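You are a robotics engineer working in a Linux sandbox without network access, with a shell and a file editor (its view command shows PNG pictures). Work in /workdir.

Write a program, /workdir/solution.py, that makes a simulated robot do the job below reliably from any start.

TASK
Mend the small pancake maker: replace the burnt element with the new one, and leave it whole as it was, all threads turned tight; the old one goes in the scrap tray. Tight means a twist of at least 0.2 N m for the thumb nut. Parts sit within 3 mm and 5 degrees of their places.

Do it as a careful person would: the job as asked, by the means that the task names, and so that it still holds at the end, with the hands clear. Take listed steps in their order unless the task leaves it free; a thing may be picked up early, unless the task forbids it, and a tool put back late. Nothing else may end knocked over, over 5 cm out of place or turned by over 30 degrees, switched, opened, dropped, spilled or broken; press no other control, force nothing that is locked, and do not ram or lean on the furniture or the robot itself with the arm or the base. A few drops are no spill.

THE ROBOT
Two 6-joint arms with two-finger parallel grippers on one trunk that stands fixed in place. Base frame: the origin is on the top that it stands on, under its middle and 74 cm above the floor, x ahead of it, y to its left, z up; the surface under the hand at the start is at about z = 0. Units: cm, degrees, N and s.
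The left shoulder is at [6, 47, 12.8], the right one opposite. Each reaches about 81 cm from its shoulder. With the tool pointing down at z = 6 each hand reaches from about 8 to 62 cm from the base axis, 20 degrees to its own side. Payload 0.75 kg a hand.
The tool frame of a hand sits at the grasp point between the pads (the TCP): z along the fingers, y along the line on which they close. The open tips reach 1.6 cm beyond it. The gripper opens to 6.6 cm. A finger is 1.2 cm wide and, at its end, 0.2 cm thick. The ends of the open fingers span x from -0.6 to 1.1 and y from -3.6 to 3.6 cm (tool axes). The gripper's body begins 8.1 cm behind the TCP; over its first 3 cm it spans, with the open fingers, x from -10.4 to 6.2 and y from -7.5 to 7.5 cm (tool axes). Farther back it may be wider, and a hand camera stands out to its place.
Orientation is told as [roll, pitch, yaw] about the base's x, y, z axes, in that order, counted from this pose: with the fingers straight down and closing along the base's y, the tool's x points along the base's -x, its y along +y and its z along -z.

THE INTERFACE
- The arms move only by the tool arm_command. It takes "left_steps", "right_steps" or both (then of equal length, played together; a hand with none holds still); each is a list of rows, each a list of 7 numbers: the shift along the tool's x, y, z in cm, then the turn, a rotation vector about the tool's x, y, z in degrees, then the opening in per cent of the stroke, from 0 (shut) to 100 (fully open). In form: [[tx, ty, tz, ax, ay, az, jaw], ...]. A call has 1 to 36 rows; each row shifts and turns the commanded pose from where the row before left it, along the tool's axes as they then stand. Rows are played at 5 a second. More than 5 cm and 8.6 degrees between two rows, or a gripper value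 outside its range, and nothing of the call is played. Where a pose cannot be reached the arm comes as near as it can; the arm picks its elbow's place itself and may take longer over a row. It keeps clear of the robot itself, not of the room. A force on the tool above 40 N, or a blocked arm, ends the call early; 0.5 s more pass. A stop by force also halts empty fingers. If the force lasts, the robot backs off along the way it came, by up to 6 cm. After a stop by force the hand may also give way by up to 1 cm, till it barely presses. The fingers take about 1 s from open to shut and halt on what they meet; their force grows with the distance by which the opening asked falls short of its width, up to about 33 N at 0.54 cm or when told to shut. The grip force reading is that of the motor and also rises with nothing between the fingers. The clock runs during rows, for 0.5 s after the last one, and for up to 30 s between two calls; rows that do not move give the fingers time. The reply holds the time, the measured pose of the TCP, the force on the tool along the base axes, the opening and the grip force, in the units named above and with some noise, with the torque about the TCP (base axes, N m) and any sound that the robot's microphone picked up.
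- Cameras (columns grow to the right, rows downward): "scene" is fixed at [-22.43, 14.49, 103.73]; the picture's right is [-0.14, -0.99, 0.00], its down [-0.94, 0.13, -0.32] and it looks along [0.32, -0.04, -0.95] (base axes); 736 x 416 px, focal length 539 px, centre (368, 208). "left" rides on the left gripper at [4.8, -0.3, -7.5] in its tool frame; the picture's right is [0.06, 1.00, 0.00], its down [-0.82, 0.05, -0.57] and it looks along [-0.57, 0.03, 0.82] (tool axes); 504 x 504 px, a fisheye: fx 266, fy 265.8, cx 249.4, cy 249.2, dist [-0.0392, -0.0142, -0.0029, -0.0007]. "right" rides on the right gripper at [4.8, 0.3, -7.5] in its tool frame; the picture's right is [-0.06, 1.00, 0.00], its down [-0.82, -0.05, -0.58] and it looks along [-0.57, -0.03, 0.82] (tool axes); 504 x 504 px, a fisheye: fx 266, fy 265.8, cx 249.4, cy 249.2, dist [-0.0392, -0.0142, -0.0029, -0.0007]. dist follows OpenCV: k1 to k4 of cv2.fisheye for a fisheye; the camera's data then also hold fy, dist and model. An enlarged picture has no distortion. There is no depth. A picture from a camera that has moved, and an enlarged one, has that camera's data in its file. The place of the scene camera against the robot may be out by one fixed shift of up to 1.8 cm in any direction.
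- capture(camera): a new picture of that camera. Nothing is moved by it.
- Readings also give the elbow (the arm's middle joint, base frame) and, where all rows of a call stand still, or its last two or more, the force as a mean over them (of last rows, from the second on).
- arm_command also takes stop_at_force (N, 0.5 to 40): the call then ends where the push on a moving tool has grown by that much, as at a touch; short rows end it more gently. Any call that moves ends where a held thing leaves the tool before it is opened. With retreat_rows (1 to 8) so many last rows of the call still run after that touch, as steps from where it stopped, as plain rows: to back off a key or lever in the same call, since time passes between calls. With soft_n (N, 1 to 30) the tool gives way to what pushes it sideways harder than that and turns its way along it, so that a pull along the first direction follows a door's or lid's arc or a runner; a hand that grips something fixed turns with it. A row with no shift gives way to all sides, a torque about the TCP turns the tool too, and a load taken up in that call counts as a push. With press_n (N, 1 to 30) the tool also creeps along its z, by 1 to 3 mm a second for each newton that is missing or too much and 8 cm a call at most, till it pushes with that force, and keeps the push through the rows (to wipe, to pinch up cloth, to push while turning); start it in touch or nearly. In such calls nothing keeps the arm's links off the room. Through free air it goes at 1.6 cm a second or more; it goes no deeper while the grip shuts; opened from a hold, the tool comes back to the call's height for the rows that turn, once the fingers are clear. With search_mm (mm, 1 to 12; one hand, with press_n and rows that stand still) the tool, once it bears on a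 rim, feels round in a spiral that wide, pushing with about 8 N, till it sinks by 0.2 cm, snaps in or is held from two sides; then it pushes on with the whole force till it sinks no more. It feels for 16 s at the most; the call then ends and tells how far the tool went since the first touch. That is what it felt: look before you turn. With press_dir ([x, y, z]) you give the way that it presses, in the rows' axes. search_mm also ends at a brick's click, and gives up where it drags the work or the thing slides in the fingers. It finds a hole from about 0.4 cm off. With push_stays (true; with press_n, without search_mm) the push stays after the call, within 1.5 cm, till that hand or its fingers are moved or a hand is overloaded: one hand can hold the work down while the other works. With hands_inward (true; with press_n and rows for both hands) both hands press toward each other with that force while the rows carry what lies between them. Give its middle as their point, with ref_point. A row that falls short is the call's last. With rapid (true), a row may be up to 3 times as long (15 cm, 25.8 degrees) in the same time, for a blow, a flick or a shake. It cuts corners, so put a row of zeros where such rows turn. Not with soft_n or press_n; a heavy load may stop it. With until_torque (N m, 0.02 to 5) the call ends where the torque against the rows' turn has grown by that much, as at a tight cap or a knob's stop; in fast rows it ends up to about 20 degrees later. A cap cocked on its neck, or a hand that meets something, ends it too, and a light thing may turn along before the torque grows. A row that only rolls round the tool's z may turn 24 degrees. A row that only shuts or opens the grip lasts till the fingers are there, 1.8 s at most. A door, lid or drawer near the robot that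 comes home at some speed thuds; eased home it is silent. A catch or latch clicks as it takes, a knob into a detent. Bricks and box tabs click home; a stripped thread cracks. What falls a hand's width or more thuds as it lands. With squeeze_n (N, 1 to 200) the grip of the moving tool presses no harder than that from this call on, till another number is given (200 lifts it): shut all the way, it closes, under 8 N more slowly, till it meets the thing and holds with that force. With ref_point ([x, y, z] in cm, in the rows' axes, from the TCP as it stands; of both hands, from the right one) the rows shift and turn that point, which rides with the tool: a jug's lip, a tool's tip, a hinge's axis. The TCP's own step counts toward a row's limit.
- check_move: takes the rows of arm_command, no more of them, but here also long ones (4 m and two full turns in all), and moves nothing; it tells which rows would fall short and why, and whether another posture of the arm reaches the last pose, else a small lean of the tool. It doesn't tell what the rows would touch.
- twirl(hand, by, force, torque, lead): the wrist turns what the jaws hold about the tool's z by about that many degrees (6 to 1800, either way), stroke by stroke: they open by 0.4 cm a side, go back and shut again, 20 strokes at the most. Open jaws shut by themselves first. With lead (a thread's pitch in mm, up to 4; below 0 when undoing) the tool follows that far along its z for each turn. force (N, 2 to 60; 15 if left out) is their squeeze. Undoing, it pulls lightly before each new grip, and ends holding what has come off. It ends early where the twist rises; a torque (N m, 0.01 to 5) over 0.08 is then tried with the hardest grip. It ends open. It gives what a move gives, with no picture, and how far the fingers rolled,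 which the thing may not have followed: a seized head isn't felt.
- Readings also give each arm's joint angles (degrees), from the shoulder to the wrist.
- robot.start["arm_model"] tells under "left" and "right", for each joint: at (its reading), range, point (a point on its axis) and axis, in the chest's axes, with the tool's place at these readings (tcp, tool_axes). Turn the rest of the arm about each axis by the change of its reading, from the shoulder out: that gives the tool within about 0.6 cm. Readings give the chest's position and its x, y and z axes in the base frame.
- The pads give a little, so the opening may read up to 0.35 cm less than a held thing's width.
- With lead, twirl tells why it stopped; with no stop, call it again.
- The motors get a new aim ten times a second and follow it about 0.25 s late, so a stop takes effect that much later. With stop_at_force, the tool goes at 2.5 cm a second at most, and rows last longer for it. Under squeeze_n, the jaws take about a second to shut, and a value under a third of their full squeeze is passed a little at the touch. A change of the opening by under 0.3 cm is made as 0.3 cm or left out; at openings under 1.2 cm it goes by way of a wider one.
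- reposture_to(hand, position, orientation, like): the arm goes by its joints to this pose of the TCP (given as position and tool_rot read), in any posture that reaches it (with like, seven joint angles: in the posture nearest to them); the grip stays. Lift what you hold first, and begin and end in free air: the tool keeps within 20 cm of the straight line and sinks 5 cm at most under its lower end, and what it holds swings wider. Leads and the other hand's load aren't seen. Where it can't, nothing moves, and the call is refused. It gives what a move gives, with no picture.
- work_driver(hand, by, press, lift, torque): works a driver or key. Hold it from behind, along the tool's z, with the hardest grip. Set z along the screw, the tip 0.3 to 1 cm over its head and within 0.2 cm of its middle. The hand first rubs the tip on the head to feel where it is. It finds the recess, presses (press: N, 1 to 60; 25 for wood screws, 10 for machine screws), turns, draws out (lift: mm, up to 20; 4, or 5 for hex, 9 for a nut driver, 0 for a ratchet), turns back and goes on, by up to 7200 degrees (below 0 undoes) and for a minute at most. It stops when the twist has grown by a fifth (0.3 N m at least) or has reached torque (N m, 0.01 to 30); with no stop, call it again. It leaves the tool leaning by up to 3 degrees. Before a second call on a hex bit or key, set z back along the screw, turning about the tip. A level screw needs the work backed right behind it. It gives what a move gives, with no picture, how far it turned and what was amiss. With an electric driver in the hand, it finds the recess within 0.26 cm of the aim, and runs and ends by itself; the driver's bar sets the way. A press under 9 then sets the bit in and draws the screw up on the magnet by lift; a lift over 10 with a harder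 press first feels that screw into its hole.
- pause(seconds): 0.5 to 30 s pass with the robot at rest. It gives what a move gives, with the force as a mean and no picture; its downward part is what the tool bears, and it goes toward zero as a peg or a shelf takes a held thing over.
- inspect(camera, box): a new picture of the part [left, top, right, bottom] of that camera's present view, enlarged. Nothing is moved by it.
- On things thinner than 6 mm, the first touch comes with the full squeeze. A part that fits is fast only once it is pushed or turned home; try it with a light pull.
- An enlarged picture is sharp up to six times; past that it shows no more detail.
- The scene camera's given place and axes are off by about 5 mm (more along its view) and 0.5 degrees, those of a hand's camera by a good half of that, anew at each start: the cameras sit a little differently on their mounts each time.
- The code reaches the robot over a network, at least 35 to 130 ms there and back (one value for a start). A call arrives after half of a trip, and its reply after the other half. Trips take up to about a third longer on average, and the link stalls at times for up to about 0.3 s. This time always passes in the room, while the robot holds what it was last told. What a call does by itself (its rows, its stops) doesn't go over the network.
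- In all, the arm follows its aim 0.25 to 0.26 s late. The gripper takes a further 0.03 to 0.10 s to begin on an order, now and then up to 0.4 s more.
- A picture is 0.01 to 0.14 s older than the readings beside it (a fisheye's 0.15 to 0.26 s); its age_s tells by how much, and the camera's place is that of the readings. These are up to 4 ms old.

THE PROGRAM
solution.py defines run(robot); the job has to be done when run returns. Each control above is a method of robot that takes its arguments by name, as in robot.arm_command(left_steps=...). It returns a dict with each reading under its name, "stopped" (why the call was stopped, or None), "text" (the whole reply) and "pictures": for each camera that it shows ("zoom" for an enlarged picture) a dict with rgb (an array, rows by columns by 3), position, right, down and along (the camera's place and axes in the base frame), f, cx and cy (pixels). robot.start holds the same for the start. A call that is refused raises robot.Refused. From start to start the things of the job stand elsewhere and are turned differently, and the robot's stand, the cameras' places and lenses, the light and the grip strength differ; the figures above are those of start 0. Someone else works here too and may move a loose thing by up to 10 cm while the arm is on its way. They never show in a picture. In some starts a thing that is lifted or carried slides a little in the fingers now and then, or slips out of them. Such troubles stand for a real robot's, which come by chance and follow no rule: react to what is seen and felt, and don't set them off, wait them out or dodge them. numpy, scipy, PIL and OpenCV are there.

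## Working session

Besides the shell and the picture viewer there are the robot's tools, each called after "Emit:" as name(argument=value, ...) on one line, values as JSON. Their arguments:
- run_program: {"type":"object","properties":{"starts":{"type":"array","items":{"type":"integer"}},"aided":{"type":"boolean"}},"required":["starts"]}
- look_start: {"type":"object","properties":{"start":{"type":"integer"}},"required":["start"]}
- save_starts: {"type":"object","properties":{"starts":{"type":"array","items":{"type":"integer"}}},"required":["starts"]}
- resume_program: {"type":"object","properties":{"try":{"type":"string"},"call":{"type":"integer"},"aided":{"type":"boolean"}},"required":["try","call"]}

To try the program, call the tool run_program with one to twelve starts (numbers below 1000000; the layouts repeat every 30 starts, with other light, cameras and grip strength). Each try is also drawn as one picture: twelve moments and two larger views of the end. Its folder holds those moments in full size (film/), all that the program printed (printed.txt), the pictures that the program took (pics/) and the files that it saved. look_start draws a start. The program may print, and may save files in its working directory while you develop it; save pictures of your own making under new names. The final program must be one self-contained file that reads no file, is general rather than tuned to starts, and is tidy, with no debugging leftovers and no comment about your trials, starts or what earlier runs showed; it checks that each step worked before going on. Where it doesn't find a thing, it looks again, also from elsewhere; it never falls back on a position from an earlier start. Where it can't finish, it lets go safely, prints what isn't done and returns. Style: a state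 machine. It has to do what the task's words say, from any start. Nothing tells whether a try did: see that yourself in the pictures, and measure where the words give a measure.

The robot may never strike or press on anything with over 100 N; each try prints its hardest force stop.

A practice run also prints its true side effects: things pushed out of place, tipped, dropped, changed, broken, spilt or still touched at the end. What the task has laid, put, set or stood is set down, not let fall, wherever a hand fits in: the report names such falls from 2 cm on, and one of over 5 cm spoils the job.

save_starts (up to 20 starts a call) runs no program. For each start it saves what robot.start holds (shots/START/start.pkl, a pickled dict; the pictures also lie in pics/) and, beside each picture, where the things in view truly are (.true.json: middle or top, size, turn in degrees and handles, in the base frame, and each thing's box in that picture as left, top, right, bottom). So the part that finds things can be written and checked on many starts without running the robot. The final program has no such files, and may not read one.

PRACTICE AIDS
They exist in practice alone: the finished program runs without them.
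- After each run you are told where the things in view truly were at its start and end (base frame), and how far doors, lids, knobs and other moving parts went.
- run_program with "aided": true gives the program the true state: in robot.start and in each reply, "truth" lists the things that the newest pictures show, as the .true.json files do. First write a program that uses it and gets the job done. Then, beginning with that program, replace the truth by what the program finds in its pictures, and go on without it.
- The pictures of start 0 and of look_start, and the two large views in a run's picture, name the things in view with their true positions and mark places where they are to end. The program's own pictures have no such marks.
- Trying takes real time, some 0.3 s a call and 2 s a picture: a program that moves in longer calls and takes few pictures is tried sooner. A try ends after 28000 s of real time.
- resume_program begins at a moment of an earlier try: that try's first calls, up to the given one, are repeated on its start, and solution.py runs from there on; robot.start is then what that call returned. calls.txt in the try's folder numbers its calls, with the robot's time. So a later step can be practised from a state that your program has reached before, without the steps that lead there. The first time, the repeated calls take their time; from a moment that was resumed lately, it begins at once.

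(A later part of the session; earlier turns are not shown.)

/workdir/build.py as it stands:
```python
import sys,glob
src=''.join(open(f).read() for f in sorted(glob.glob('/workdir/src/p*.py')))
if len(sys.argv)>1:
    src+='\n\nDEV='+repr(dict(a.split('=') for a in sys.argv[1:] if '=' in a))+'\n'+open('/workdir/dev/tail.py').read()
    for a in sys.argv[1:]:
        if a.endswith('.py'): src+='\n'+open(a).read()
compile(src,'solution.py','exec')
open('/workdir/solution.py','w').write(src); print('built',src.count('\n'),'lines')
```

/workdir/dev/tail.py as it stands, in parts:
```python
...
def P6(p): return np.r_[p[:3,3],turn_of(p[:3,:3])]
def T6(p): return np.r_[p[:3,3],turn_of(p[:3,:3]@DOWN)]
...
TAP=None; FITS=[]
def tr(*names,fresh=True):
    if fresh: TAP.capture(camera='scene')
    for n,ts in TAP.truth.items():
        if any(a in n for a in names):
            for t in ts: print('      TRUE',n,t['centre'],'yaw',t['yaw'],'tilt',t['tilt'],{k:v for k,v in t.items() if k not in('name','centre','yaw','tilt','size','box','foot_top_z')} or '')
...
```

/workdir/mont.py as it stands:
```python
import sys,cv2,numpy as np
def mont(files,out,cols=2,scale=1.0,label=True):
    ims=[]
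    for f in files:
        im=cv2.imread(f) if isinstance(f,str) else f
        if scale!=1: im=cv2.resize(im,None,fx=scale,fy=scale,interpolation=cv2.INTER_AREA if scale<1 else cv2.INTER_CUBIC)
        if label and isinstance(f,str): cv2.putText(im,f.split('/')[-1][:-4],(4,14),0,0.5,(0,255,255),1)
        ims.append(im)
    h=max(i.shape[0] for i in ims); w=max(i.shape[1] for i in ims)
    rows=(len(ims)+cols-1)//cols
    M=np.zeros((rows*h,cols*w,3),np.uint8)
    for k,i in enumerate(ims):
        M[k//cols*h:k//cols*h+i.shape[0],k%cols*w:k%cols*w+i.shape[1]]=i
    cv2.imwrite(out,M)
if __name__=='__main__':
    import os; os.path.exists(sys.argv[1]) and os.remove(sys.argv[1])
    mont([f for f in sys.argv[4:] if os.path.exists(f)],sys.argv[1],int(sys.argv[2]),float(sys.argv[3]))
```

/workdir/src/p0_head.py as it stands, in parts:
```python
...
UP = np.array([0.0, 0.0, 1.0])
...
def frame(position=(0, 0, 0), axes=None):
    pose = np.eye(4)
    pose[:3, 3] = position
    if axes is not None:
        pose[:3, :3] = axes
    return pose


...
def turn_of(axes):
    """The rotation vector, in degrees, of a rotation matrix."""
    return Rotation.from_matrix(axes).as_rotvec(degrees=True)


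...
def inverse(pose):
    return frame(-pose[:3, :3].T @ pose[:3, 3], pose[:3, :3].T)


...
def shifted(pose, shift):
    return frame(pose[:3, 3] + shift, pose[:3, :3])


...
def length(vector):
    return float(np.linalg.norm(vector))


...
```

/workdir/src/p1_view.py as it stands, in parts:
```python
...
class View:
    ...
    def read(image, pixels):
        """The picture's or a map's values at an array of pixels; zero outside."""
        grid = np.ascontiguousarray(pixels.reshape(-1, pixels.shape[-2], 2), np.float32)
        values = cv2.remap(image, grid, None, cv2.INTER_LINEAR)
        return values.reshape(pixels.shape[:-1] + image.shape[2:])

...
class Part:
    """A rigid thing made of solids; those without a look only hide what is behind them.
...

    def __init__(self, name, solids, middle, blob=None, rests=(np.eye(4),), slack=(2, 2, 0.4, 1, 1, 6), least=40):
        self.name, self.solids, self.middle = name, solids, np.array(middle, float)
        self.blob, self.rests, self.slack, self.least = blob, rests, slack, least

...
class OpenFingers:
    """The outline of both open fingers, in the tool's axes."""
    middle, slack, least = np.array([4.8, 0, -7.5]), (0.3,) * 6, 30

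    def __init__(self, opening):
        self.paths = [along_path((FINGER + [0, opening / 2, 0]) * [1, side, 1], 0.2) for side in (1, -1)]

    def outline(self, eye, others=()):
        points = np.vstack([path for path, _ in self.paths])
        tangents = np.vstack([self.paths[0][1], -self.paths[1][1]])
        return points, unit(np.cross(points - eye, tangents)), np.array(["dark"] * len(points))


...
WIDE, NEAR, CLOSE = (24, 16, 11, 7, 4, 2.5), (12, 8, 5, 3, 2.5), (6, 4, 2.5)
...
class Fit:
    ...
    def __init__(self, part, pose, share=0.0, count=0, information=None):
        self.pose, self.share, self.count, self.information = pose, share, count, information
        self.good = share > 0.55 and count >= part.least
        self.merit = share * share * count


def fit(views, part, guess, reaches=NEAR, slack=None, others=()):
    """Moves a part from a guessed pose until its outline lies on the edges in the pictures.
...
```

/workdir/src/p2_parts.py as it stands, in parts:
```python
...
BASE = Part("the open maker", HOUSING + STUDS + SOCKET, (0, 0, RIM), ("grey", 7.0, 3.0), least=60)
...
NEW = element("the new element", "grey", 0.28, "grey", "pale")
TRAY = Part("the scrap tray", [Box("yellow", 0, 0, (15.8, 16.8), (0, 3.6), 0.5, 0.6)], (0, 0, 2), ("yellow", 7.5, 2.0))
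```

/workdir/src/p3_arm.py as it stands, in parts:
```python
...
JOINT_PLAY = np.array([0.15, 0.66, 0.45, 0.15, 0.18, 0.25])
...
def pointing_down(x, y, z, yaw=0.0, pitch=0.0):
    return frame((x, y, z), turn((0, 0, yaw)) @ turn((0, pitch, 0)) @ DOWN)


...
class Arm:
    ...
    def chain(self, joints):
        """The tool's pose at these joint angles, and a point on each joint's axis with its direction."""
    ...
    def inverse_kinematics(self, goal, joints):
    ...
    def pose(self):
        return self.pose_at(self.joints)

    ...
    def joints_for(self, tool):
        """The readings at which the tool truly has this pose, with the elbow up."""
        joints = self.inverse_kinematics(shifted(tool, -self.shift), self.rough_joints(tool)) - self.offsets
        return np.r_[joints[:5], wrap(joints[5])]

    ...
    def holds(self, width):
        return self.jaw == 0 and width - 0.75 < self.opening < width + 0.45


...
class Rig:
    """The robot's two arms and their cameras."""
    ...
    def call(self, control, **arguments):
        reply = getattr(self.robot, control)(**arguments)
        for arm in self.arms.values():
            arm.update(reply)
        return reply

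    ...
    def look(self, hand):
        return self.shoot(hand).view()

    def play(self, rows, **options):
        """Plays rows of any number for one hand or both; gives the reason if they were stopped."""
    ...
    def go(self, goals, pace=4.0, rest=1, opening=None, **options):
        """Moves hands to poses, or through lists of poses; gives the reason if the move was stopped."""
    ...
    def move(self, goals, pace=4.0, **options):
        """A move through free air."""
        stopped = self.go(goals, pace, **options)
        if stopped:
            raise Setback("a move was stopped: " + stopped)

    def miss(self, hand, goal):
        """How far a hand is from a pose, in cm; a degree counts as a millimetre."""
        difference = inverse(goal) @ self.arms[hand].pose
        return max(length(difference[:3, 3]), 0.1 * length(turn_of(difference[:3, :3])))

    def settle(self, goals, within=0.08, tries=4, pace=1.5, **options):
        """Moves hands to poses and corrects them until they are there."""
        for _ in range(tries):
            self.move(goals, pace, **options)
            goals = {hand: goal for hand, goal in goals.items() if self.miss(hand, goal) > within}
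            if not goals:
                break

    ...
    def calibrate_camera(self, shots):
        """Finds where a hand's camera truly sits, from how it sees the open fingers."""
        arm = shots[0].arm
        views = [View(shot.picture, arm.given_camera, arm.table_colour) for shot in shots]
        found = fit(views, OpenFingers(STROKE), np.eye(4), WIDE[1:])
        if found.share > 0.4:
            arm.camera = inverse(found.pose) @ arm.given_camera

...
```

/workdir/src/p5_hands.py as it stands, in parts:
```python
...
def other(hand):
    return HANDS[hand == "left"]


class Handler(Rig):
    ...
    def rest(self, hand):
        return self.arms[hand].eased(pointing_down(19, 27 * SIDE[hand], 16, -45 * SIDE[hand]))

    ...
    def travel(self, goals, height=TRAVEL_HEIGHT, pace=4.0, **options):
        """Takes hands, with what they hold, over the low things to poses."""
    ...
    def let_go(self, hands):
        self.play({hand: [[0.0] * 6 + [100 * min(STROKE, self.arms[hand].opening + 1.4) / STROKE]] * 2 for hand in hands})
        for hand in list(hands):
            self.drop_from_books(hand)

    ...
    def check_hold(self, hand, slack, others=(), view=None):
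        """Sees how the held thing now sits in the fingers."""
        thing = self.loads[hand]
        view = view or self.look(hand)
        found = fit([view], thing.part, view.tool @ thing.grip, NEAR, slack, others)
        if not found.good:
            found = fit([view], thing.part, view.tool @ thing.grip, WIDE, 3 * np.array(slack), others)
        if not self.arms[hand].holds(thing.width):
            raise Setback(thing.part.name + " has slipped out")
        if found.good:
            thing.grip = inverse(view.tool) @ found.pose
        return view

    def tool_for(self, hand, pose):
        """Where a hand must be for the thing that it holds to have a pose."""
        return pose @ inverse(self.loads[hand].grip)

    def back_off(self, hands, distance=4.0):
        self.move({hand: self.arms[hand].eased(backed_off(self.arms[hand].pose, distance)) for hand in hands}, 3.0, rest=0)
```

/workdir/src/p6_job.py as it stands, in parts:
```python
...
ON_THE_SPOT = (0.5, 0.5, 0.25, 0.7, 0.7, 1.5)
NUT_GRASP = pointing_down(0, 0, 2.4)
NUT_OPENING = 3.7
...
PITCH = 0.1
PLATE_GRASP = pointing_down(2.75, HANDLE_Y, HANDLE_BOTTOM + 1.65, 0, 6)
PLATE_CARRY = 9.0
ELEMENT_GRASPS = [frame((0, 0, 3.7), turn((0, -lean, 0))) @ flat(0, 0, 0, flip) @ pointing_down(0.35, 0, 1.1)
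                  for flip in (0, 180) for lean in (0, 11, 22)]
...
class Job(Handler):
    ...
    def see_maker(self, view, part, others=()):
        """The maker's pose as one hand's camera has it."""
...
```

```bash
cd /workdir; cat > /tmp/t.py <<'EOF'
def dev_put_plate_on(job):
    for hand,xy in (('left',(-13.5,3)),('right',(-13.5,-3))):
        arm=job.arms[hand]
        for op in (0.0,4.0,6.6):
            job.travel({hand:job.maker@pointing_down(*xy,3.0),other(hand):job.rest(other(hand))},rest=2,opening=op) if op==0 else job.move({hand:job.maker@pointing_down(*xy,3.0)},2.0,rest=2,opening=op)
            v=job.look(hand); f=fit([v],BASE,job.maker,NEAR,(1,1,1,2,2,2)); print(hand,op,'hover: tool in maker',T6(inverse(f.pose)@v.tool),'arm',T6(arm.pose),arm.force)
            st=job.go({hand:job.maker@pointing_down(*xy,0.9)},0.25,stop_at_force=6,rest=2)
            v=job.look(hand); f=fit([v],BASE,job.maker,NEAR,(1,1,1,2,2,2)); print(hand,op,'touch: tool in maker',T6(inverse(f.pose)@v.tool),'arm',T6(arm.pose),arm.force,st)
            if st:
                job.go({hand:shifted(arm.pose,-0.4*UP)},0.25,rest=2)
                v=job.look(hand); f=fit([v],BASE,job.maker,NEAR,(1,1,1,2,2,2)); print(hand,op,'press: tool in maker',T6(inverse(f.pose)@v.tool),'arm',T6(arm.pose),arm.force)
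        job.back_off([hand])
EOF
python3 build.py ck=17:put_plate_on /tmp/t.py
```

```text
built 1445 lines
```

Emit:
resume_program(try="017_start18", call=352, aided=true)

```text
start 18: the program ran to its end; ended at 527 s after 38 calls; force stops 0; side effects: none; picture: runs/018_start18/film.png
truly, at the start (base frame, cm): well plate middle [27.0, 11.0, 4.2], turned -90.0 degrees; new element middle [6.7, -22.5, 1.5], turned -59.0 degrees; thumb nut middle [27.0, 21.4, 6.0], turned -90.0 degrees; thumb nut middle [27.0, 0.6, 6.0], turned -90.0 degrees; scrap tray top [37.0, -16.5, 0.4], turned -90.0 degrees; leaflet middle [51.8, 19.7, 13.3], turned -84.0 degrees; scrap tray middle [37.0, -16.5, 1.8], turned -90.0 degrees; card insert middle [20.0, -16.0, 1.4], turned -90.0 degrees; small pancake maker middle [26.8, 11.0, 2.9], turned -90.0 degrees
truly, at the end (base frame, cm): well plate middle [12.8, 26.9, 0.9], turned -150.0 degrees; new element middle [26.8, 11.5, 3.1], turned -89.0 degrees; thumb nut middle [32.9, -1.1, 1.1], turned 176.0 degrees; burnt element middle [37.3, -16.7, 1.9], turned 90.0 degrees; scrap tray top [37.0, -16.5, 0.4], turned -90.0 degrees; small pancake maker middle [26.9, 11.5, 2.9], turned -88.0 degrees; card insert middle [20.0, -16.0, 1.4], turned -90.0 degrees; leaflet middle [51.8, 19.7, 13.3], turned -84.0 degrees; scrap tray middle [37.0, -16.5, 1.8], turned -90.0 degrees
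w 3 (right hand): the force on the tool changed by as much as was asked; the commanded pose now lies on the row's line, as far along as the tool got
   (377) fit BASE: [26.94 11.57 -0.07 -0.07  1.06  1.39] mid [27.02 11.58  4.4 ] share 0.00 n 0 BAD
right 0.0 press: tool in maker [-13.45  -2.62   1.7   -0.61  -1.55  -0.18] arm [13.6   8.59  1.85 -0.62 -0.41  1.25] [ 0.9 -0.9 13.4]
   (379) fit BASE: [26.84 11.36 -0.26  0.04  0.19  0.47] mid [26.86 11.36  4.22] share 0.53 n 83 BAD
right 4.0 hover: tool in maker [-13.43  -3.02   2.2   -1.39  -0.24   0.44] arm [13.43  8.19  1.95 -1.42  0.01  0.95] [ 1.5  6.3 -0.5]
   [380 516.5] arm_command 7 {'stop_at_force': 6} r:[13.7, 9.01, 1.79] F[-0.9, -0.9, -0.3] M[0.01, -0.03, -0.01] o4.0 stopped in row 7 (right hand): the force on the tool changed 
   (381) fit BASE: [26.78 11.38 -0.24  0.12  0.27  0.44] mid [26.8  11.37  4.24] share 0.53 n 84 BAD
right 4.0 touch: tool in maker [-13.42  -2.71   2.06   0.47  -0.24   0.87] arm [13.38  8.53  1.84  0.6   0.06  1.32] [-0.9 -0.9 -0.3] stopped in row 7 (right hand): the force on the tool changed by as much as was asked; the commanded pose now lies on the row's line, as far along as the tool got
   (383) fit BASE: [26.81 11.37 -0.25  0.18  0.26  0.61] mid [26.83 11.36  4.23] share 0.52 n 83 BAD
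right 4.0 press: tool in maker [-13.43  -2.65   2.08   0.48  -0.33   0.73] arm [13.39  8.55  1.85  0.7  -0.04  1.42] [ 0.2  1.4 13.2]
   (385) fit BASE: [26.92 11.35 -0.27  0.16 -0.1   0.6 ] mid [26.91 11.34  4.21] share 0.64 n 165
right 6.6 hover: tool in maker [-13.48  -2.65   3.41  -0.29  -0.05   0.3 ] arm [13.41  8.55  3.08 -0.12 -0.12  0.99] [-0.2 -2.6 -1.6]
   [386 523.7] arm_command 19 {'stop_at_force': 6} r:[13.72, 8.98, 1.82] F[-0.3, -1.8, -0.1] M[0.11, -0.04, 0.01] o6.54 stopped in row 13 (right hand): the force on the tool change 
   (387) fit BASE: [26.87 11.37 -0.28  0.05  0.12  0.39] mid [26.88 11.37  4.2 ] share 0.66 n 172
right 6.6 touch: tool in maker [-13.47  -2.74   2.13   0.16  -0.3    0.53] arm [13.4   8.5   1.87  0.18 -0.14  0.93] [-0.3 -1.8 -0.1] stopped in row 13 (right hand): the force on the tool changed by as much as was asked; the commanded pose now lies on the row's line, as far along as the tool got
   (389) fit BASE: [26.88 11.34 -0.27  0.04  0.13  0.5 ] mid [26.89 11.34  4.21] share 0.68 n 178
right 6.6 press: tool in maker [-13.51  -2.79   2.11  -0.43  -0.23   0.47] arm [13.38  8.44  1.86 -0.42 -0.02  1.04] [-0.2 -2.9  9.8]
END call 390 t 527.4 real 74
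```

```bash
cd /workdir; grep -E "tool in maker|fit BASE" runs/018_start18/printed.txt | cut -c1-175
```

```text
   (354) fit BASE: [27.06 11.72 -0.1  -0.31  0.    1.17] mid [27.06 11.74  4.38] share 0.85 n 22 BAD
left 0.0 hover: tool in maker [-13.58   2.89   3.06   0.71  -0.24  -0.18] arm [13.42 14.32  2.94  0.39 -0.22  1.04] [-0.5 -0.3  1.6]
   (356) fit BASE: [27.76 11.62 -1.21 -0.32  2.6   0.1 ] mid [27.96 11.65  3.26] share 0.71 n 20 BAD
left 0.0 touch: tool in maker [-14.48   2.98   2.51   0.93  -2.53   0.81] arm [13.39 14.57  1.92  0.69  0.01  0.91] [ 0.1  0.7 -0.7] stopped in row 7 (left hand): the force on
   (358) fit BASE: [27.6  11.66 -1.23  0.09  2.73  0.29] mid [27.82 11.65  3.24] share 0.66 n 21 BAD
left 0.0 press: tool in maker [-14.31   2.99   2.49   0.22  -2.65   0.57] arm [13.41 14.56  1.93  0.38  0.    0.82] [-1.4  3.8 21.2]
   (360) fit BASE: [27.11 11.77 -0.16  0.6   0.16  1.3 ] mid [27.12 11.73  4.32] share 0.62 n 108
left 4.0 hover: tool in maker [-13.88   3.09   2.72  -0.4    0.17  -0.02] arm [13.16 14.51  2.59  0.3   0.25  1.27] [ 0.5 -1.1 -2.3]
   (362) fit BASE: [27.11 11.8  -0.19  0.51  0.31  1.35] mid [27.14 11.76  4.29] share 0.57 n 88
left 4.0 touch: tool in maker [-13.75   2.89   2.02  -0.97  -0.08  -0.24] arm [13.3  14.35  1.93 -0.41  0.19  1.12] [ 0.1 -0.9  1.6] stopped in row 10 (left hand): the force o
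   (364) fit BASE: [27.14 11.8  -0.21  0.77  0.41  1.41] mid [27.17 11.74  4.27] share 0.63 n 98
left 4.0 press: tool in maker [-13.78   2.96   2.    -0.76  -0.29  -0.47] arm [13.28 14.41  1.92  0.09  0.1   0.92] [ 0.2  1.9 15.8]
   (366) fit BASE: [27.09 11.75 -0.13  0.43  0.06  1.12] mid [27.09 11.72  4.35] share 0.64 n 169
left 6.6 hover: tool in maker [-13.83   3.09   2.7    0.08   0.12   0.13] arm [13.19 14.56  2.6   0.5   0.16  1.27] [ 0.7  0.  -3. ]
   (368) fit BASE: [27.2  11.84 -0.16  0.46  0.11  1.4 ] mid [27.21 11.8   4.32] share 0.66 n 172
left 6.6 touch: tool in maker [-13.83   2.8    2.08  -0.8   -0.16  -0.58] arm [13.33 14.26  1.94 -0.31 -0.1   0.82] [-0.3 -1.3  0.8] stopped in row 9 (left hand): the force on
   (370) fit BASE: [27.18 11.81 -0.18  0.61  0.23  1.4 ] mid [27.2  11.77  4.3 ] share 0.63 n 160
left 6.6 press: tool in maker [-13.81   2.96   2.03  -0.57  -0.22  -0.6 ] arm [13.29 14.42  1.92  0.09  0.    0.82] [-1.   2.6 19.2]
   (373) fit BASE: [27.04 11.66 -0.    0.13  1.64  1.3 ] mid [27.17 11.65  4.47] share 0.48 n 11 BAD
right 0.0 hover: tool in maker [-13.69  -2.63   1.8   -1.15  -2.13   0.07] arm [13.48  8.69  2.19 -1.02 -0.5   1.38] [0.5 1.  1.2]
   (375) fit BASE: [27.05 11.48  0.03 -0.34  1.69  1.47] mid [27.18 11.51  4.5 ] share 0.62 n 15 BAD
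right 0.0 touch: tool in maker [-13.59  -2.64   1.74  -0.53  -2.13  -0.3 ] arm [13.6   8.5   2.17 -0.82 -0.4   1.26] [-1.7 -7.5 -0.4] stopped in row 3 (right hand): the force 
   (377) fit BASE: [26.94 11.57 -0.07 -0.07  1.06  1.39] mid [27.02 11.58  4.4 ] share 0.00 n 0 BAD
right 0.0 press: tool in maker [-13.45  -2.62   1.7   -0.61  -1.55  -0.18] arm [13.6   8.59  1.85 -0.62 -0.41  1.25] [ 0.9 -0.9 13.4]
   (379) fit BASE: [26.84 11.36 -0.26  0.04  0.19  0.47] mid [26.86 11.36  4.22] share 0.53 n 83 BAD
right 4.0 hover: tool in maker [-13.43  -3.02   2.2   -1.39  -0.24   0.44] arm [13.43  8.19  1.95 -1.42  0.01  0.95] [ 1.5  6.3 -0.5]
   (381) fit BASE: [26.78 11.38 -0.24  0.12  0.27  0.44] mid [26.8  11.37  4.24] share 0.53 n 84 BAD
right 4.0 touch: tool in maker [-13.42  -2.71   2.06   0.47  -0.24   0.87] arm [13.38  8.53  1.84  0.6   0.06  1.32] [-0.9 -0.9 -0.3] stopped in row 7 (right hand): the force 
   (383) fit BASE: [26.81 11.37 -0.25  0.18  0.26  0.61] mid [26.83 11.36  4.23] share 0.52 n 83 BAD
right 4.0 press: tool in maker [-13.43  -2.65   2.08   0.48  -0.33   0.73] arm [13.39  8.55  1.85  0.7  -0.04  1.42] [ 0.2  1.4 13.2]
   (385) fit BASE: [26.92 11.35 -0.27  0.16 -0.1   0.6 ] mid [26.91 11.34  4.21] share 0.64 n 165
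right 6.6 hover: tool in maker [-13.48  -2.65   3.41  -0.29  -0.05   0.3 ] arm [13.41  8.55  3.08 -0.12 -0.12  0.99] [-0.2 -2.6 -1.6]
   (387) fit BASE: [26.87 11.37 -0.28  0.05  0.12  0.39] mid [26.88 11.37  4.2 ] share 0.66 n 172
right 6.6 touch: tool in maker [-13.47  -2.74   2.13   0.16  -0.3    0.53] arm [13.4   8.5   1.87  0.18 -0.14  0.93] [-0.3 -1.8 -0.1] stopped in row 13 (right hand): the force
   (389) fit BASE: [26.88 11.34 -0.27  0.04  0.13  0.5 ] mid [26.89 11.34  4.21] share 0.68 n 178
right 6.6 press: tool in maker [-13.51  -2.79   2.11  -0.43  -0.23   0.47] arm [13.38  8.44  1.86 -0.42 -0.02  1.04] [-0.2 -2.9  9.8]
```

```bash
cd /workdir; ls runs/017_start18/pics | head -40; python3 mont.py /tmp/m.png 2 1.0 runs/017_start18/fits/295_001_NEW.jpg runs/017_start18/fits/326_013_NEW.jpg
```

```text
336_scene.json
336_scene.png
338_left.json
338_left.png
339_scene.json
339_scene.png
344_left.json
344_left.png
345_scene.json
345_scene.png
347_left.json
347_left.png
348_scene.json
348_scene.png
352_scene.json
352_scene.png
356_scene.json
356_scene.png
360_scene.json
360_scene.png
364_scene.json
364_scene.png
365_left.json
365_left.png
368_scene.json
368_scene.png
369_left.json
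369_left.png
```

View /tmp/m.png

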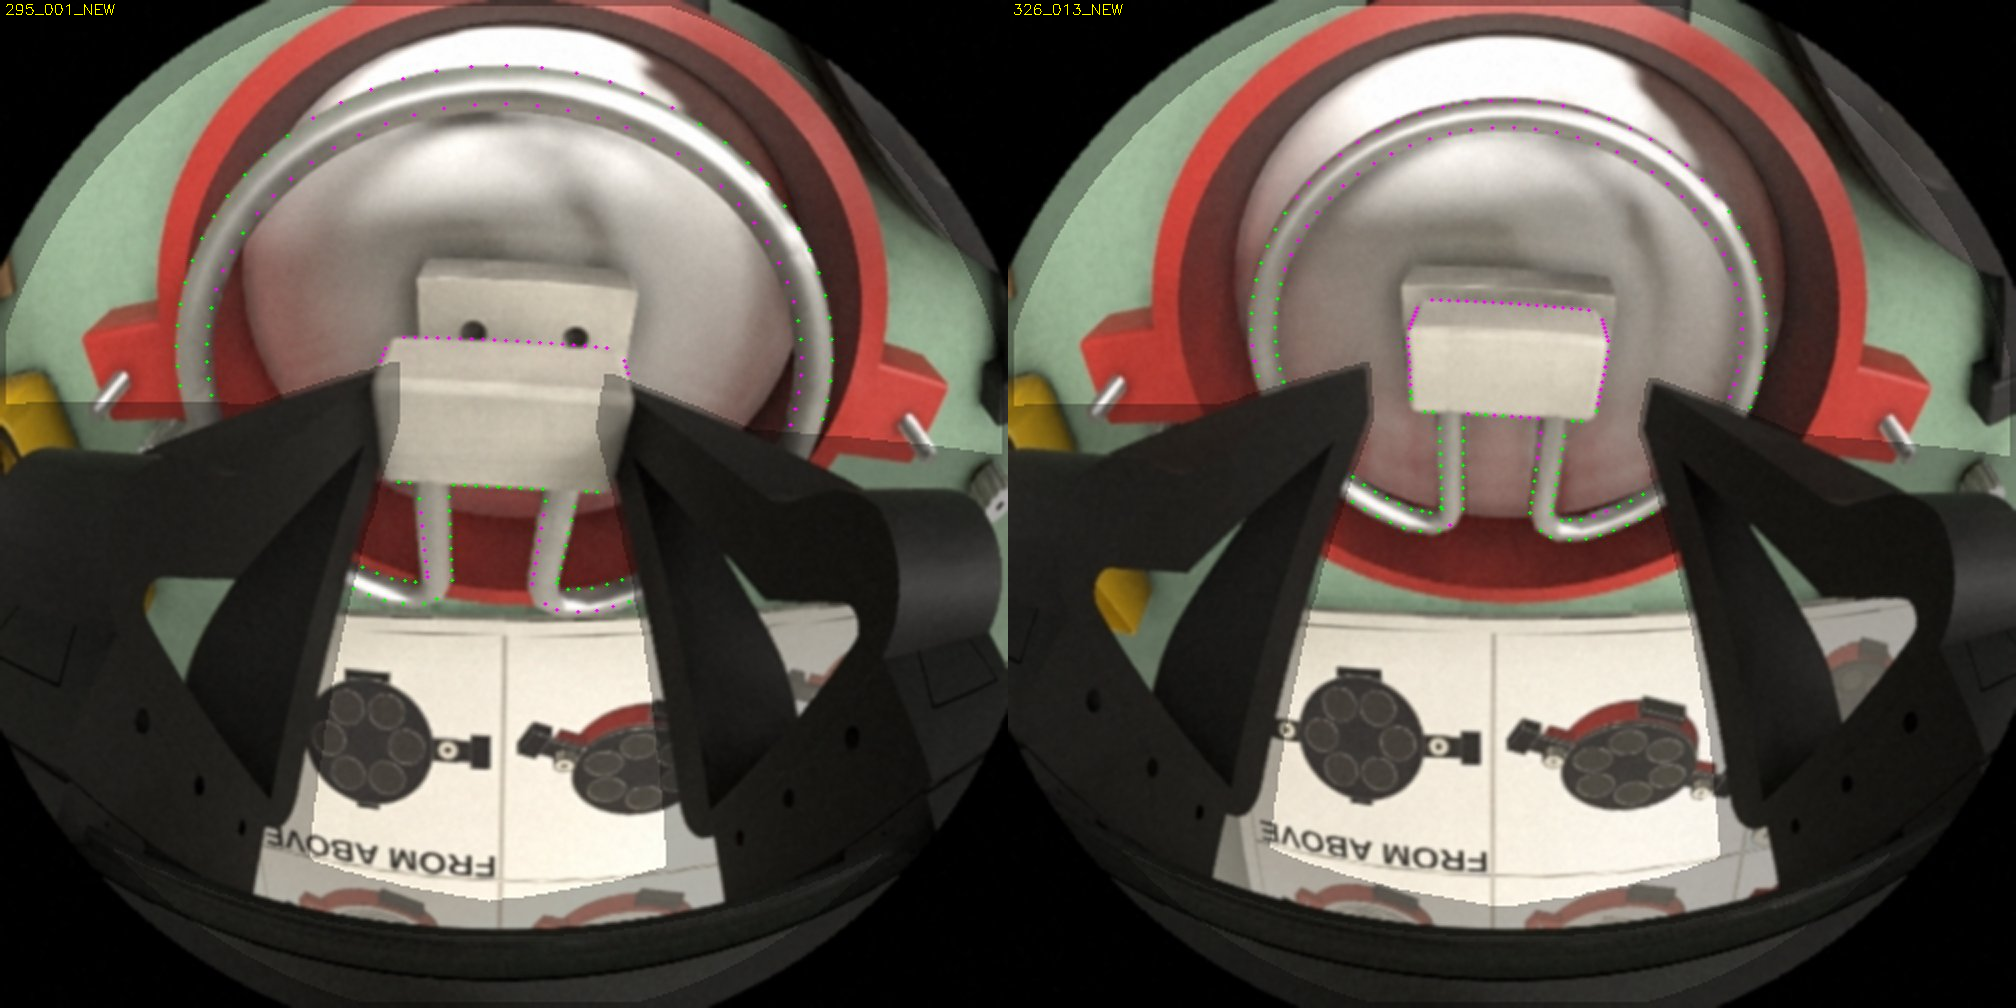

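```bash
cd /workdir; python3 - <<'EOF'
import re
def sub(f,a,b,n=1):
    s=open(f).read(); assert s.count(a)>=1,(f,a); s=s.replace(a,b) if n==0 else s.replace(a,b,n); open(f,'w').write(s)
sub('src/p1_view.py','slack=(2, 2, 0.4, 1, 1, 6), least=40):','slack=(2, 2, 0.4, 1, 1, 6), least=40, share=0.55):')
sub('src/p1_view.py','self.blob, self.rests, self.slack, self.least = blob, rests, slack, least','self.blob, self.rests, self.slack, self.least, self.share = blob, rests, slack, least, share')
sub('src/p1_view.py','middle, slack, least = np.array([4.8, 0, -7.5]), (0.3,) * 6, 30','middle, slack, least, share = np.array([4.8, 0, -7.5]), (0.3,) * 6, 30, 0.4')
sub('src/p1_view.py','self.good = share > 0.55 and','self.good = share > part.share and')
sub('src/p3_arm.py','if found.share > 0.4:','if found.good:')
sub('src/p2_parts.py','TRAY = Part(','NEW_INSIDE = Part(NEW.name, NEW.solids, NEW.middle, least=50, share=0.33)\nTRAY = Part(')
sub('src/p6_job.py','NUT_GRASP = pointing_down(0, 0, 2.4)','NUT_GRASP = pointing_down(0, 0, 2.6)')
sub('src/p6_job.py','HANDLE_BOTTOM + 1.65, 0, 6)','HANDLE_BOTTOM + 2.2, 0, 6)')
sub('src/p6_job.py','pointing_down(0.35, 0, 1.1)','pointing_down(0.35, 0, 1.35)')
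EOF
cat > /tmp/t.py <<'EOF'
def dev_plug_in(self):
    hand=self.new.hand; arm=self.arms[hand]
    self.travel({hand: self.tool_for(hand, shifted(self.maker @ self.socket_turn, 2.8 * UP))}, 10.5, 3.0, rest=2)
    for _ in range(4):
        view = self.look(hand)
        home = self.see_maker(view, BASE, [(NEW, view.tool @ self.new.grip)]) @ self.socket_turn
        found = fit([view], NEW_INSIDE, view.tool @ self.new.grip, CLOSE, (0.15,0.1,0.15,1,2,1), [(BASE,self.maker)])
        self.new.grip = inverse(view.tool) @ found.pose
        goal = self.tool_for(hand, shifted(home, 1.6 * UP))
        print('rel',P6(inverse(home)@found.pose))
        if self.miss(hand, goal) < 0.08: break
        self.settle({hand: goal})
    st=self.go({hand:self.tool_for(hand, shifted(home, 0.25*UP))},0.35,rest=2); print(st,P6(inverse(home)@arm.pose@self.new.grip),arm.force); tr('new')
    down=-arm.pose[:3,:3].T@UP
    for n in (10,20,28):
        r=self.call('arm_command',**{hand+'_steps':[[0.0]*7]*6},press_n=n,press_dir=[float(v) for v in down]); print([l for l in r['text'].split('\n') if not l.startswith(('left_','right_','chest','t:'))])
        print(n,P6(inverse(home)@arm.pose@self.new.grip),arm.force); tr('new','maker')
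    self.let_go([hand]); self.back_off([hand],3.0)
    self.play({hand:[[0.0]*6+[100.0]]*3})
    view = self.look(hand)
    home = self.see_maker(view, BASE, [(NEW, self.maker)]) @ self.socket_turn
    found = fit([view], NEW_INSIDE, home, CLOSE, (0.15,0.15,0.3,2,2,2), [(BASE,self.maker)]); print('seated',P6(inverse(home)@found.pose)); tr('new','maker')
    return 'put_plate_on'
EOF
python3 build.py ck=16:plug_in stop=put_plate_on /tmp/t.py
```

```text
built 1457 lines
```

Emit:
resume_program(try="016_start18", call=293, aided=true)

```text
start 18: the program ran to its end; ended at 442 s after 19 calls; force stops 0; side effects: none; picture: runs/019_start18/film.png
truly, at the start (base frame, cm): well plate middle [27.0, 11.0, 4.2], turned -90.0 degrees; new element middle [6.7, -22.5, 1.5], turned -59.0 degrees; thumb nut middle [27.0, 21.4, 6.0], turned -90.0 degrees; thumb nut middle [27.0, 0.6, 6.0], turned -90.0 degrees; scrap tray top [37.0, -16.5, 0.4], turned -90.0 degrees; leaflet middle [51.8, 19.7, 13.3], turned -84.0 degrees; scrap tray middle [37.0, -16.5, 1.8], turned -90.0 degrees; card insert middle [20.0, -16.0, 1.4], turned -90.0 degrees; small pancake maker middle [26.8, 11.0, 2.9], turned -90.0 degrees
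truly, at the end (base frame, cm): well plate middle [13.0, 24.9, 0.9], turned -148.0 degrees; new element middle [27.4, 11.5, 3.6], turned -89.0 degrees; thumb nut middle [31.1, 35.0, 1.1], turned -163.0 degrees; thumb nut middle [32.9, -1.1, 1.1], turned 176.0 degrees; burnt element middle [37.3, -16.7, 1.9], turned 90.0 degrees; scrap tray top [37.0, -16.5, 0.4], turned -90.0 degrees; small pancake maker middle [26.9, 11.5, 2.9], turned -88.0 degrees; card insert middle [20.0, -16.0, 1.4], turned -90.0 degrees; scrap tray middle [37.0, -16.5, 1.8], turned -90.0 degrees; leaflet middle [51.8, 19.7, 13.3], turned -84.0 degrees
resumed /workdir/runs/016_start18/ck_293_plug_in.pkl
== plug_in at call 293 t 424
   (295) fit BASE: [26.9  11.75 -0.01  0.19  0.26  0.98] mid [26.92 11.74  4.47] share 0.79 n 144
   (295) fit NEW_INSIDE: [26.6  11.3   3.03 -0.45  1.43  0.31] mid [26.69 11.32  6.63] share 0.40 n 70
rel [-0.32 -0.44  3.05 -0.63  1.18 -0.67]
   (299) fit BASE: [26.93 11.75  0.01  0.17  0.28  1.02] mid [26.95 11.73  4.49] share 0.73 n 104
   (299) fit NEW_INSIDE: [26.96 11.76  1.61  0.45  0.57  1.3 ] mid [26.99 11.73  5.21] share 0.42 n 73
rel [0.02 0.01 1.6  0.28 0.28 0.28]
None [ 0.11 -0.26  1.15 -0.5  -0.5  -0.2 ] [-4.1  3.7 20.1]
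      TRUE new element [27.0, 11.2, 4.0] yaw -89.0 tilt 2 
["left joints allow a turn about the tool's z of: [240.0, -100.0]", 'hardest press of base, trunk or arm so far: 38 N', 'stops so far: 2']
10 [ 0.11 -0.26  1.16 -0.5  -0.5  -0.3 ] [-0.8  0.1  9.2]
      TRUE new element [27.0, 11.2, 4.0] yaw -89.0 tilt 2 
      TRUE small pancake maker [26.9, 11.5, 2.9] yaw -88.0 tilt 0 
["left joints allow a turn about the tool's z of: [240.0, -100.0]", 'hardest press of base, trunk or arm so far: 38 N', 'stops so far: 2']
20 [ 0.16 -0.3   1.12 -0.69 -0.7  -0.33] [-2.9  4.1 17.9]
      TRUE new element [27.0, 11.2, 4.0] yaw -89.0 tilt 1 
      TRUE small pancake maker [26.9, 11.5, 2.9] yaw -88.0 tilt 0 
["left joints allow a turn about the tool's z of: [240.0, -100.0]", 'hardest press of base, trunk or arm so far: 38 N', 'stops so far: 2']
28 [ 0.44 -0.49  1.   -1.47 -1.21 -0.28] [-4.5  7.  25.6]
      TRUE new element [27.3, 11.1, 4.1] yaw -90.0 tilt 5 
      TRUE small pancake maker [26.9, 11.5, 2.9] yaw -88.0 tilt 0 
   (311) fit BASE: [26.95 11.74  0.01  0.07  0.36  0.97] mid [26.97 11.73  4.49] share 0.82 n 147
   (311) fit NEW_INSIDE: [26.96 11.63  0.08 -0.88  0.33  1.13] mid [26.98 11.68  3.67] share 0.04 n 8 BAD
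seated [ 0.01 -0.11  0.07 -0.95 -0.03  0.16]
      TRUE new element [27.4, 11.5, 3.6] yaw -89.0 tilt 31 
      TRUE small pancake maker [26.9, 11.5, 2.9] yaw -88.0 tilt 0 
== put_plate_on at call 312 t 442
END call 312 t 441.8 real 36
```

```bash
cd /workdir; cat > dev/ed.py <<'EOF'
def sub(f,a,b,n=1):
    f='/workdir/src/'+f if '/' not in f else f
    import glob
    f=glob.glob(f+'*')[0] if not f.endswith('.py') else f
    s=open(f).read(); assert s.count(a)>=1,(f,a); s=s.replace(a,b) if n==0 else s.replace(a,b,n); open(f,'w').write(s)
def block(f,start,end,new):
    import glob
    f=glob.glob('/workdir/src/'+f+'*')[0]; s=open(f).read(); i=s.index(start); j=s.index(end,i+1) if end else len(s)
    open(f,'w').write(s[:i]+new+s[j:])
EOF
python3 - <<'EOF'
import sys; sys.path.insert(0,'dev')
from ed import *
block('p3','    def path(self','    def holds(','''    def trend(self, start, end):
        """How far each joint would go if it kept the pace at which it leaves on a straight line between two postures."""
        first, last = self.chain(start)[0], self.chain(end)[0]
        near = frame(0.9 * first[:3, 3] + 0.1 * last[:3, 3], self.chain(0.9 * start + 0.1 * end)[0][:3, :3])
        return 10 * (self.inverse_kinematics(near, start) - start)

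    def path(self, waypoints, pace):
        """Commanded poses along straight lines through the waypoints, making up for the joints' play."""
        def leaning(trend, play):
            return np.where(np.abs(trend) > 0.04, np.sign(trend) * JOINT_PLAY, play)

        goals = [self.joints_for(waypoint) for waypoint in waypoints]
        joints, play = self.joints, leaning(self.trend(self.joints, goals[0]), self.play)
        poses = [self.chain(joints + self.play)[0], self.chain(joints + play)[0]]
        for goal in goals:
            next_play = leaning(-self.trend(goal, joints), play)
            start, end = joints + play, goal + next_play
            origin, target = poses[-1][:3, 3], self.chain(end)[0][:3, 3]
            sweep = [self.chain(start + (end - start) * share)[0][:3, :3] for share in np.linspace(0, 1, 7)]
            angle = 6 * max(length(turn_of(a.T @ b)) for a, b in zip(sweep, sweep[1:]))
            count = max(1, math.ceil(length(target - origin) / pace), math.ceil(angle / min(8.0, 3 * pace + 1.5)))
            for share in np.arange(1, count + 1) / count:
                poses.append(frame(origin + (target - origin) * share, self.chain(start + (end - start) * share)[0][:3, :3]))
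            joints, play = goal, next_play
        return poses, joints, play

''')
EOF
cat >> dev/tail.py <<'EOF'
_go=Rig.go
def go(s,goals,pace=4.0,rest=1,opening=None,**o):
    pre={h:(s.arms[h].joints.copy(),s.arms[h].play.copy(),s.arms[h].path(g if isinstance(g,list) else [g],pace)[1:]) for h,g in goals.items()}
    st=_go(s,goals,pace,rest,opening,**o)
    with open('moves.txt','a') as f:
        for h,(j0,p0,(j1,p1)) in pre.items(): f.write(repr((TAP.n,h,pace,rest,bool(st),h in getattr(s,'loads',{}),*[np.round(v,3).tolist() for v in(j0,p0,j1,p1,s.arms[h].joints)]))+'\n')
    return st
Rig.go=go
EOF
cat > /tmp/t.py <<'EOF'
def words(r): return [l for l in r['text'].split('\n') if not l.startswith(('left_','right_','chest','t:','hardest','stops so','left joints','right joints'))]
def dev_plug_in(self):
    hand=self.new.hand; arm=self.arms[hand]
    self.travel({hand: self.tool_for(hand, shifted(self.maker @ self.socket_turn, 2.8 * UP))}, 10.5, 3.0, rest=2)
    for _ in range(4):
        view = self.look(hand)
        home = self.see_maker(view, BASE, [(NEW, view.tool @ self.new.grip)]) @ self.socket_turn
        found = fit([view], NEW_INSIDE, view.tool @ self.new.grip, CLOSE, (0.15,0.1,0.15,1,2,1), [(BASE,self.maker)])
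        self.new.grip = inverse(view.tool) @ found.pose
        goal = self.tool_for(hand, shifted(home, 1.7 * UP))
        print('rel',P6(inverse(home)@found.pose))
        if self.miss(hand, goal) < 0.08: break
        self.settle({hand: goal})
    for z in (1.35,1.0,0.6,0.25):
        st=self.go({hand:self.tool_for(hand, shifted(home, z*UP))},0.2,rest=2); print(z,st,P6(inverse(home)@arm.pose@self.new.grip),arm.force,arm.play)
    tr('new')
    down=-arm.pose[:3,:3].T@UP
    for n in (10,20,28):
        r=self.call('arm_command',**{hand+'_steps':[[0.0]*7]*6},press_n=n,press_dir=[float(v) for v in down]); print(words(r))
        print(n,P6(inverse(home)@arm.pose@self.new.grip),arm.force); tr('new','maker')
    self.let_go([hand]); self.back_off([hand],3.0)
    self.play({hand:[[0.0]*6+[100.0]]*3})
    view = self.look(hand)
    home = self.see_maker(view, BASE, [(NEW, self.maker)]) @ self.socket_turn
    found = fit([view], NEW_INSIDE, home, CLOSE, (0.15,0.15,0.3,2,2,2), [(BASE,self.maker)]); print('seated',P6(inverse(home)@found.pose)); tr('new','maker')
    return 'put_plate_on'
EOF
python3 build.py ck=16:plug_in stop=put_plate_on /tmp/t.py
```

```text
built 1475 lines
```

Emit:
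resume_program(try="016_start18", call=293, aided=true)

```text
start 18: the program ran to its end; ended at 456 s after 31 calls; force stops 0; side effects: none; picture: runs/020_start18/film.png
truly, at the start (base frame, cm): well plate middle [27.0, 11.0, 4.2], turned -90.0 degrees; new element middle [6.7, -22.5, 1.5], turned -59.0 degrees; thumb nut middle [27.0, 21.4, 6.0], turned -90.0 degrees; thumb nut middle [27.0, 0.6, 6.0], turned -90.0 degrees; scrap tray top [37.0, -16.5, 0.4], turned -90.0 degrees; leaflet middle [51.8, 19.7, 13.3], turned -84.0 degrees; scrap tray middle [37.0, -16.5, 1.8], turned -90.0 degrees; card insert middle [20.0, -16.0, 1.4], turned -90.0 degrees; small pancake maker middle [26.8, 11.0, 2.9], turned -90.0 degrees
truly, at the end (base frame, cm): well plate middle [13.0, 24.9, 0.9], turned -148.0 degrees; new element middle [26.9, 11.4, 3.1], turned -90.0 degrees; thumb nut middle [31.1, 35.0, 1.1], turned -163.0 degrees; thumb nut middle [32.9, -1.1, 1.1], turned 176.0 degrees; burnt element middle [37.3, -16.7, 1.9], turned 90.0 degrees; scrap tray top [37.0, -16.5, 0.4], turned -90.0 degrees; small pancake maker middle [26.9, 11.5, 2.9], turned -89.0 degrees; card insert middle [20.0, -16.0, 1.4], turned -90.0 degrees; scrap tray middle [37.0, -16.5, 1.8], turned -90.0 degrees; leaflet middle [51.8, 19.7, 13.3], turned -84.0 degrees
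uns/016_start18/ck_293_plug_in.pkl
== plug_in at call 293 t 424
   (295) fit BASE: [26.9  11.75 -0.    0.19  0.2   0.96] mid [26.92 11.73  4.48] share 0.81 n 145
   (295) fit NEW_INSIDE: [26.51 11.22  3.08 -0.59  1.46 -0.1 ] mid [26.6  11.26  6.68] share 0.41 n 72
rel [-0.41 -0.51  3.08 -0.77  1.27 -1.06]
   (300) fit BASE: [26.95 11.76  0.    0.15  0.36  0.98] mid [26.98 11.75  4.48] share 0.69 n 92
   (300) fit NEW_INSIDE: [26.83 11.81  1.61  0.35  0.65  0.85] mid [26.87 11.79  5.21] share 0.44 n 77
rel [-0.13  0.06  1.6   0.2   0.29 -0.13]
   (305) fit BASE: [26.96 11.71  0.04  0.14  0.18  0.95] mid [26.97 11.7   4.52] share 0.74 n 111
   (305) fit NEW_INSIDE: [26.97 11.6   1.84  0.09  0.34  1.56] mid [26.99 11.59  5.44] share 0.41 n 72
rel [ 0.01 -0.11  1.81 -0.04  0.16  0.6 ]
   (308) fit BASE: [26.95 11.75  0.01  0.14  0.14  1.  ] mid [26.96 11.74  4.49] share 0.69 n 104
   (308) fit NEW_INSIDE: [26.95 11.77  1.72  0.24  0.15  0.73] mid [26.96 11.75  5.32] share 0.41 n 72
rel [-0.    0.02  1.71  0.1   0.01 -0.28]
1.35 None [-0.01 -0.03  1.47 -0.15 -0.    0.11] [-0.6 -0.7  1.5] [ 0.05  0.66  0.45 -0.15 -0.18  0.25]
1.0 None [-0.03 -0.01  1.04 -0.14 -0.02  0.14] [ 0.6 -1.1  0.4] [ 0.02  0.66  0.45 -0.15 -0.18  0.25]
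0.6 None [-0.08 -0.02  0.59  0.06 -0.03  0.01] [-0.9  0.6  1.7] [-0.12  0.66  0.45 -0.07 -0.18  0.06]
0.25 None [-0.07 -0.03  0.28  0.07 -0.04  0.03] [-1.3 -0.5  5.9] [-0.15  0.66  0.45  0.02 -0.18 -0.16]
      TRUE new element [26.9, 11.4, 3.2] yaw -89.0 tilt 1 
[]
10 [-0.06 -0.03  0.26  0.07 -0.14  0.04] [-2.9 -0.4 10.4]
      TRUE new element [26.9, 11.4, 3.2] yaw -89.0 tilt 1 
      TRUE small pancake maker [26.9, 11.5, 2.9] yaw -88.0 tilt 0 
[]
20 [-0.05 -0.04  0.27 -0.13 -0.24  0.  ] [-5.6  5.  19.5]
      TRUE new element [26.9, 11.4, 3.2] yaw -89.0 tilt 1 
      TRUE small pancake maker [26.9, 11.5, 2.9] yaw -88.0 tilt 0 
[]
28 [-0.05 -0.05  0.27 -0.22 -0.44 -0.01] [-6.9  8.9 26.5]
      TRUE new element [26.9, 11.4, 3.2] yaw -89.0 tilt 1 
      TRUE small pancake maker [26.9, 11.5, 2.9] yaw -88.0 tilt 0 
   (323) fit BASE: [26.93 11.74  0.03  0.05  0.31  0.94] mid [26.96 11.73  4.51] share 0.78 n 138
   (323) fit NEW_INSIDE: [26.88 11.72  0.21  0.36  0.09 -0.23] mid [26.88 11.69  3.81] share 0.44 n 99
seated [-0.06 -0.02  0.18  0.31 -0.23 -1.17]
      TRUE new element [26.9, 11.4, 3.1] yaw -90.0 tilt 0 
      TRUE small pancake maker [26.9, 11.5, 2.9] yaw -89.0 tilt 0 
== put_plate_on at call 324 t 456
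END call 324 t 456.0 real 62
```

```bash
cd /workdir; grep -h -E "burnt element|fit OLD" runs/01[3-6]_start18/printed.txt | cut -c1-200 | head -20; grep -n "click\|heard\|sound" runs/0*/printed.txt | cut -c1-250 | head
```

```text
   truth burnt element [26.4, 10.5, 2.9] -91.0 0 [12.2, 11.7, 2.9]
   truth burnt element [26.4, 10.5, 3.1] -91.0 0 [12.2, 11.7, 2.9]
   truth burnt element [26.4, 10.5, 3.2] -91.0 0 [12.2, 11.7, 2.9]
   truth burnt element [26.3, 10.5, 3.4] -91.0 1 [12.2, 11.7, 2.9]
   truth burnt element [26.3, 10.5, 3.7] -91.0 1 [12.2, 11.7, 2.9]
   truth burnt element [26.3, 10.5, 4.1] -91.0 1 [12.2, 11.7, 2.9]
   truth burnt element [26.2, 10.5, 4.7] -91.0 1 [12.2, 11.7, 2.9]
   truth burnt element [26.2, 10.5, 5.2] -91.0 1 [12.2, 11.7, 2.9]
   truth burnt element [26.2, 10.5, 5.7] -91.0 1 [12.2, 11.7, 2.9]
   truth burnt element [30.4, 41.6, 1.5] -89.0 3 [12.2, 11.7, 2.9]
   truth burnt element [31.0, 41.8, 1.5] -85.0 22 [12.2, 11.7, 2.9]
      TRUE burnt element [26.9, 11.5, 2.9] yaw -89.0 tilt 0 
   (220) fit OLD: [26.88 11.74 -0.01  0.41  0.52  0.85] mid [26.92 11.71  3.59] share 0.88 n 217
   (223) fit OLD: [26.87 11.74 -0.02  0.52  0.53  0.87] mid [26.9  11.7   3.58] share 0.87 n 412
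scrap_old: the fingers did not close on the burnt element as they should
   (232) fit OLD: [26.89 11.72 -0.03  0.37  0.45  0.92] mid [26.92 11.7   3.57] share 0.88 n 219
   (236) fit OLD: [26.89 11.74 -0.01  0.33  0.6   0.94] mid [26.93 11.72  3.59] share 0.86 n 409
   (242) fit OLD: [26.82 11.82  2.86  0.52  0.37  0.45] mid [26.84 11.79  6.46] share 0.92 n 168
   (244) fit OLD: [12.92 -0.12 -0.27  0.03 21.56  0.24] mid [14.24 -0.12  3.08] share 0.93 n 169
      TRUE burnt element [13.9, -0.3, 1.5] yaw -89.0 tilt 22 
runs/013_start18/printed.txt:8:#10 arm_c t=181.0 l p[26.38, 10.62, 4.56] r[0.6, 0.3, -0.5] F[-1.5, 3.9, -1.7] M[-0.1, -0.1, 0.0] op4.12 g32.9  ['heard: pop']
runs/016_start18/printed.txt:234:   [240 351.4] arm_command 2 {'squeeze_n': 200} l:[27.63, 11.45, 4.43] F[-0.1, 0.1, 0.3] M[-0.07, -0.05, -0.04] o4.12  ['heard: pop']
```

```bash
cd /workdir; cat > /tmp/t.py <<'EOF'
def words(r): return [l for l in r['text'].split('\n') if not l.startswith(('left_','right_','chest','t:','hardest','stops so','left joints','right joints'))]
def dev_put_plate_on(self):
    hand='left'; arm=self.arms[hand]; print('grip',T6(inverse(self.new.grip)))
    view = self.look(hand)
    home = self.see_maker(view, BASE, [(NEW, self.maker)]) @ self.socket_turn
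    self.move({hand:home@pointing_down(0.35,0,7.6)},2.0,opening=1.5,rest=3)
    self.move({hand:home@pointing_down(0.35,0,7.0)},0.3)
    print(self.go({hand:home@pointing_down(0.35,0,6.5)},0.2,rest=2),T6(inverse(home)@arm.pose),arm.force)
    for n in (5,10,15,20,28):
        r=self.call('arm_command',**{hand+'_steps':[[0.0]*6+[arm.jaw]]*6},press_n=n); print(words(r))
        print(n,T6(inverse(home)@arm.pose),arm.force); tr('new')
    self.back_off([hand],3.0)
    self.play({hand:[[0.0]*6+[100.0]]*3})
    view = self.look(hand)
    home = self.see_maker(view, BASE, [(NEW, self.maker)]) @ self.socket_turn
    found = fit([view], NEW_INSIDE, home, CLOSE, (0.15,0.15,0.3,2,2,2), [(BASE,self.maker)]); print('seated',P6(inverse(home)@found.pose)); tr('new','maker')
EOF
python3 build.py ck=20:put_plate_on /tmp/t.py
```

```text
built 1465 lines
```

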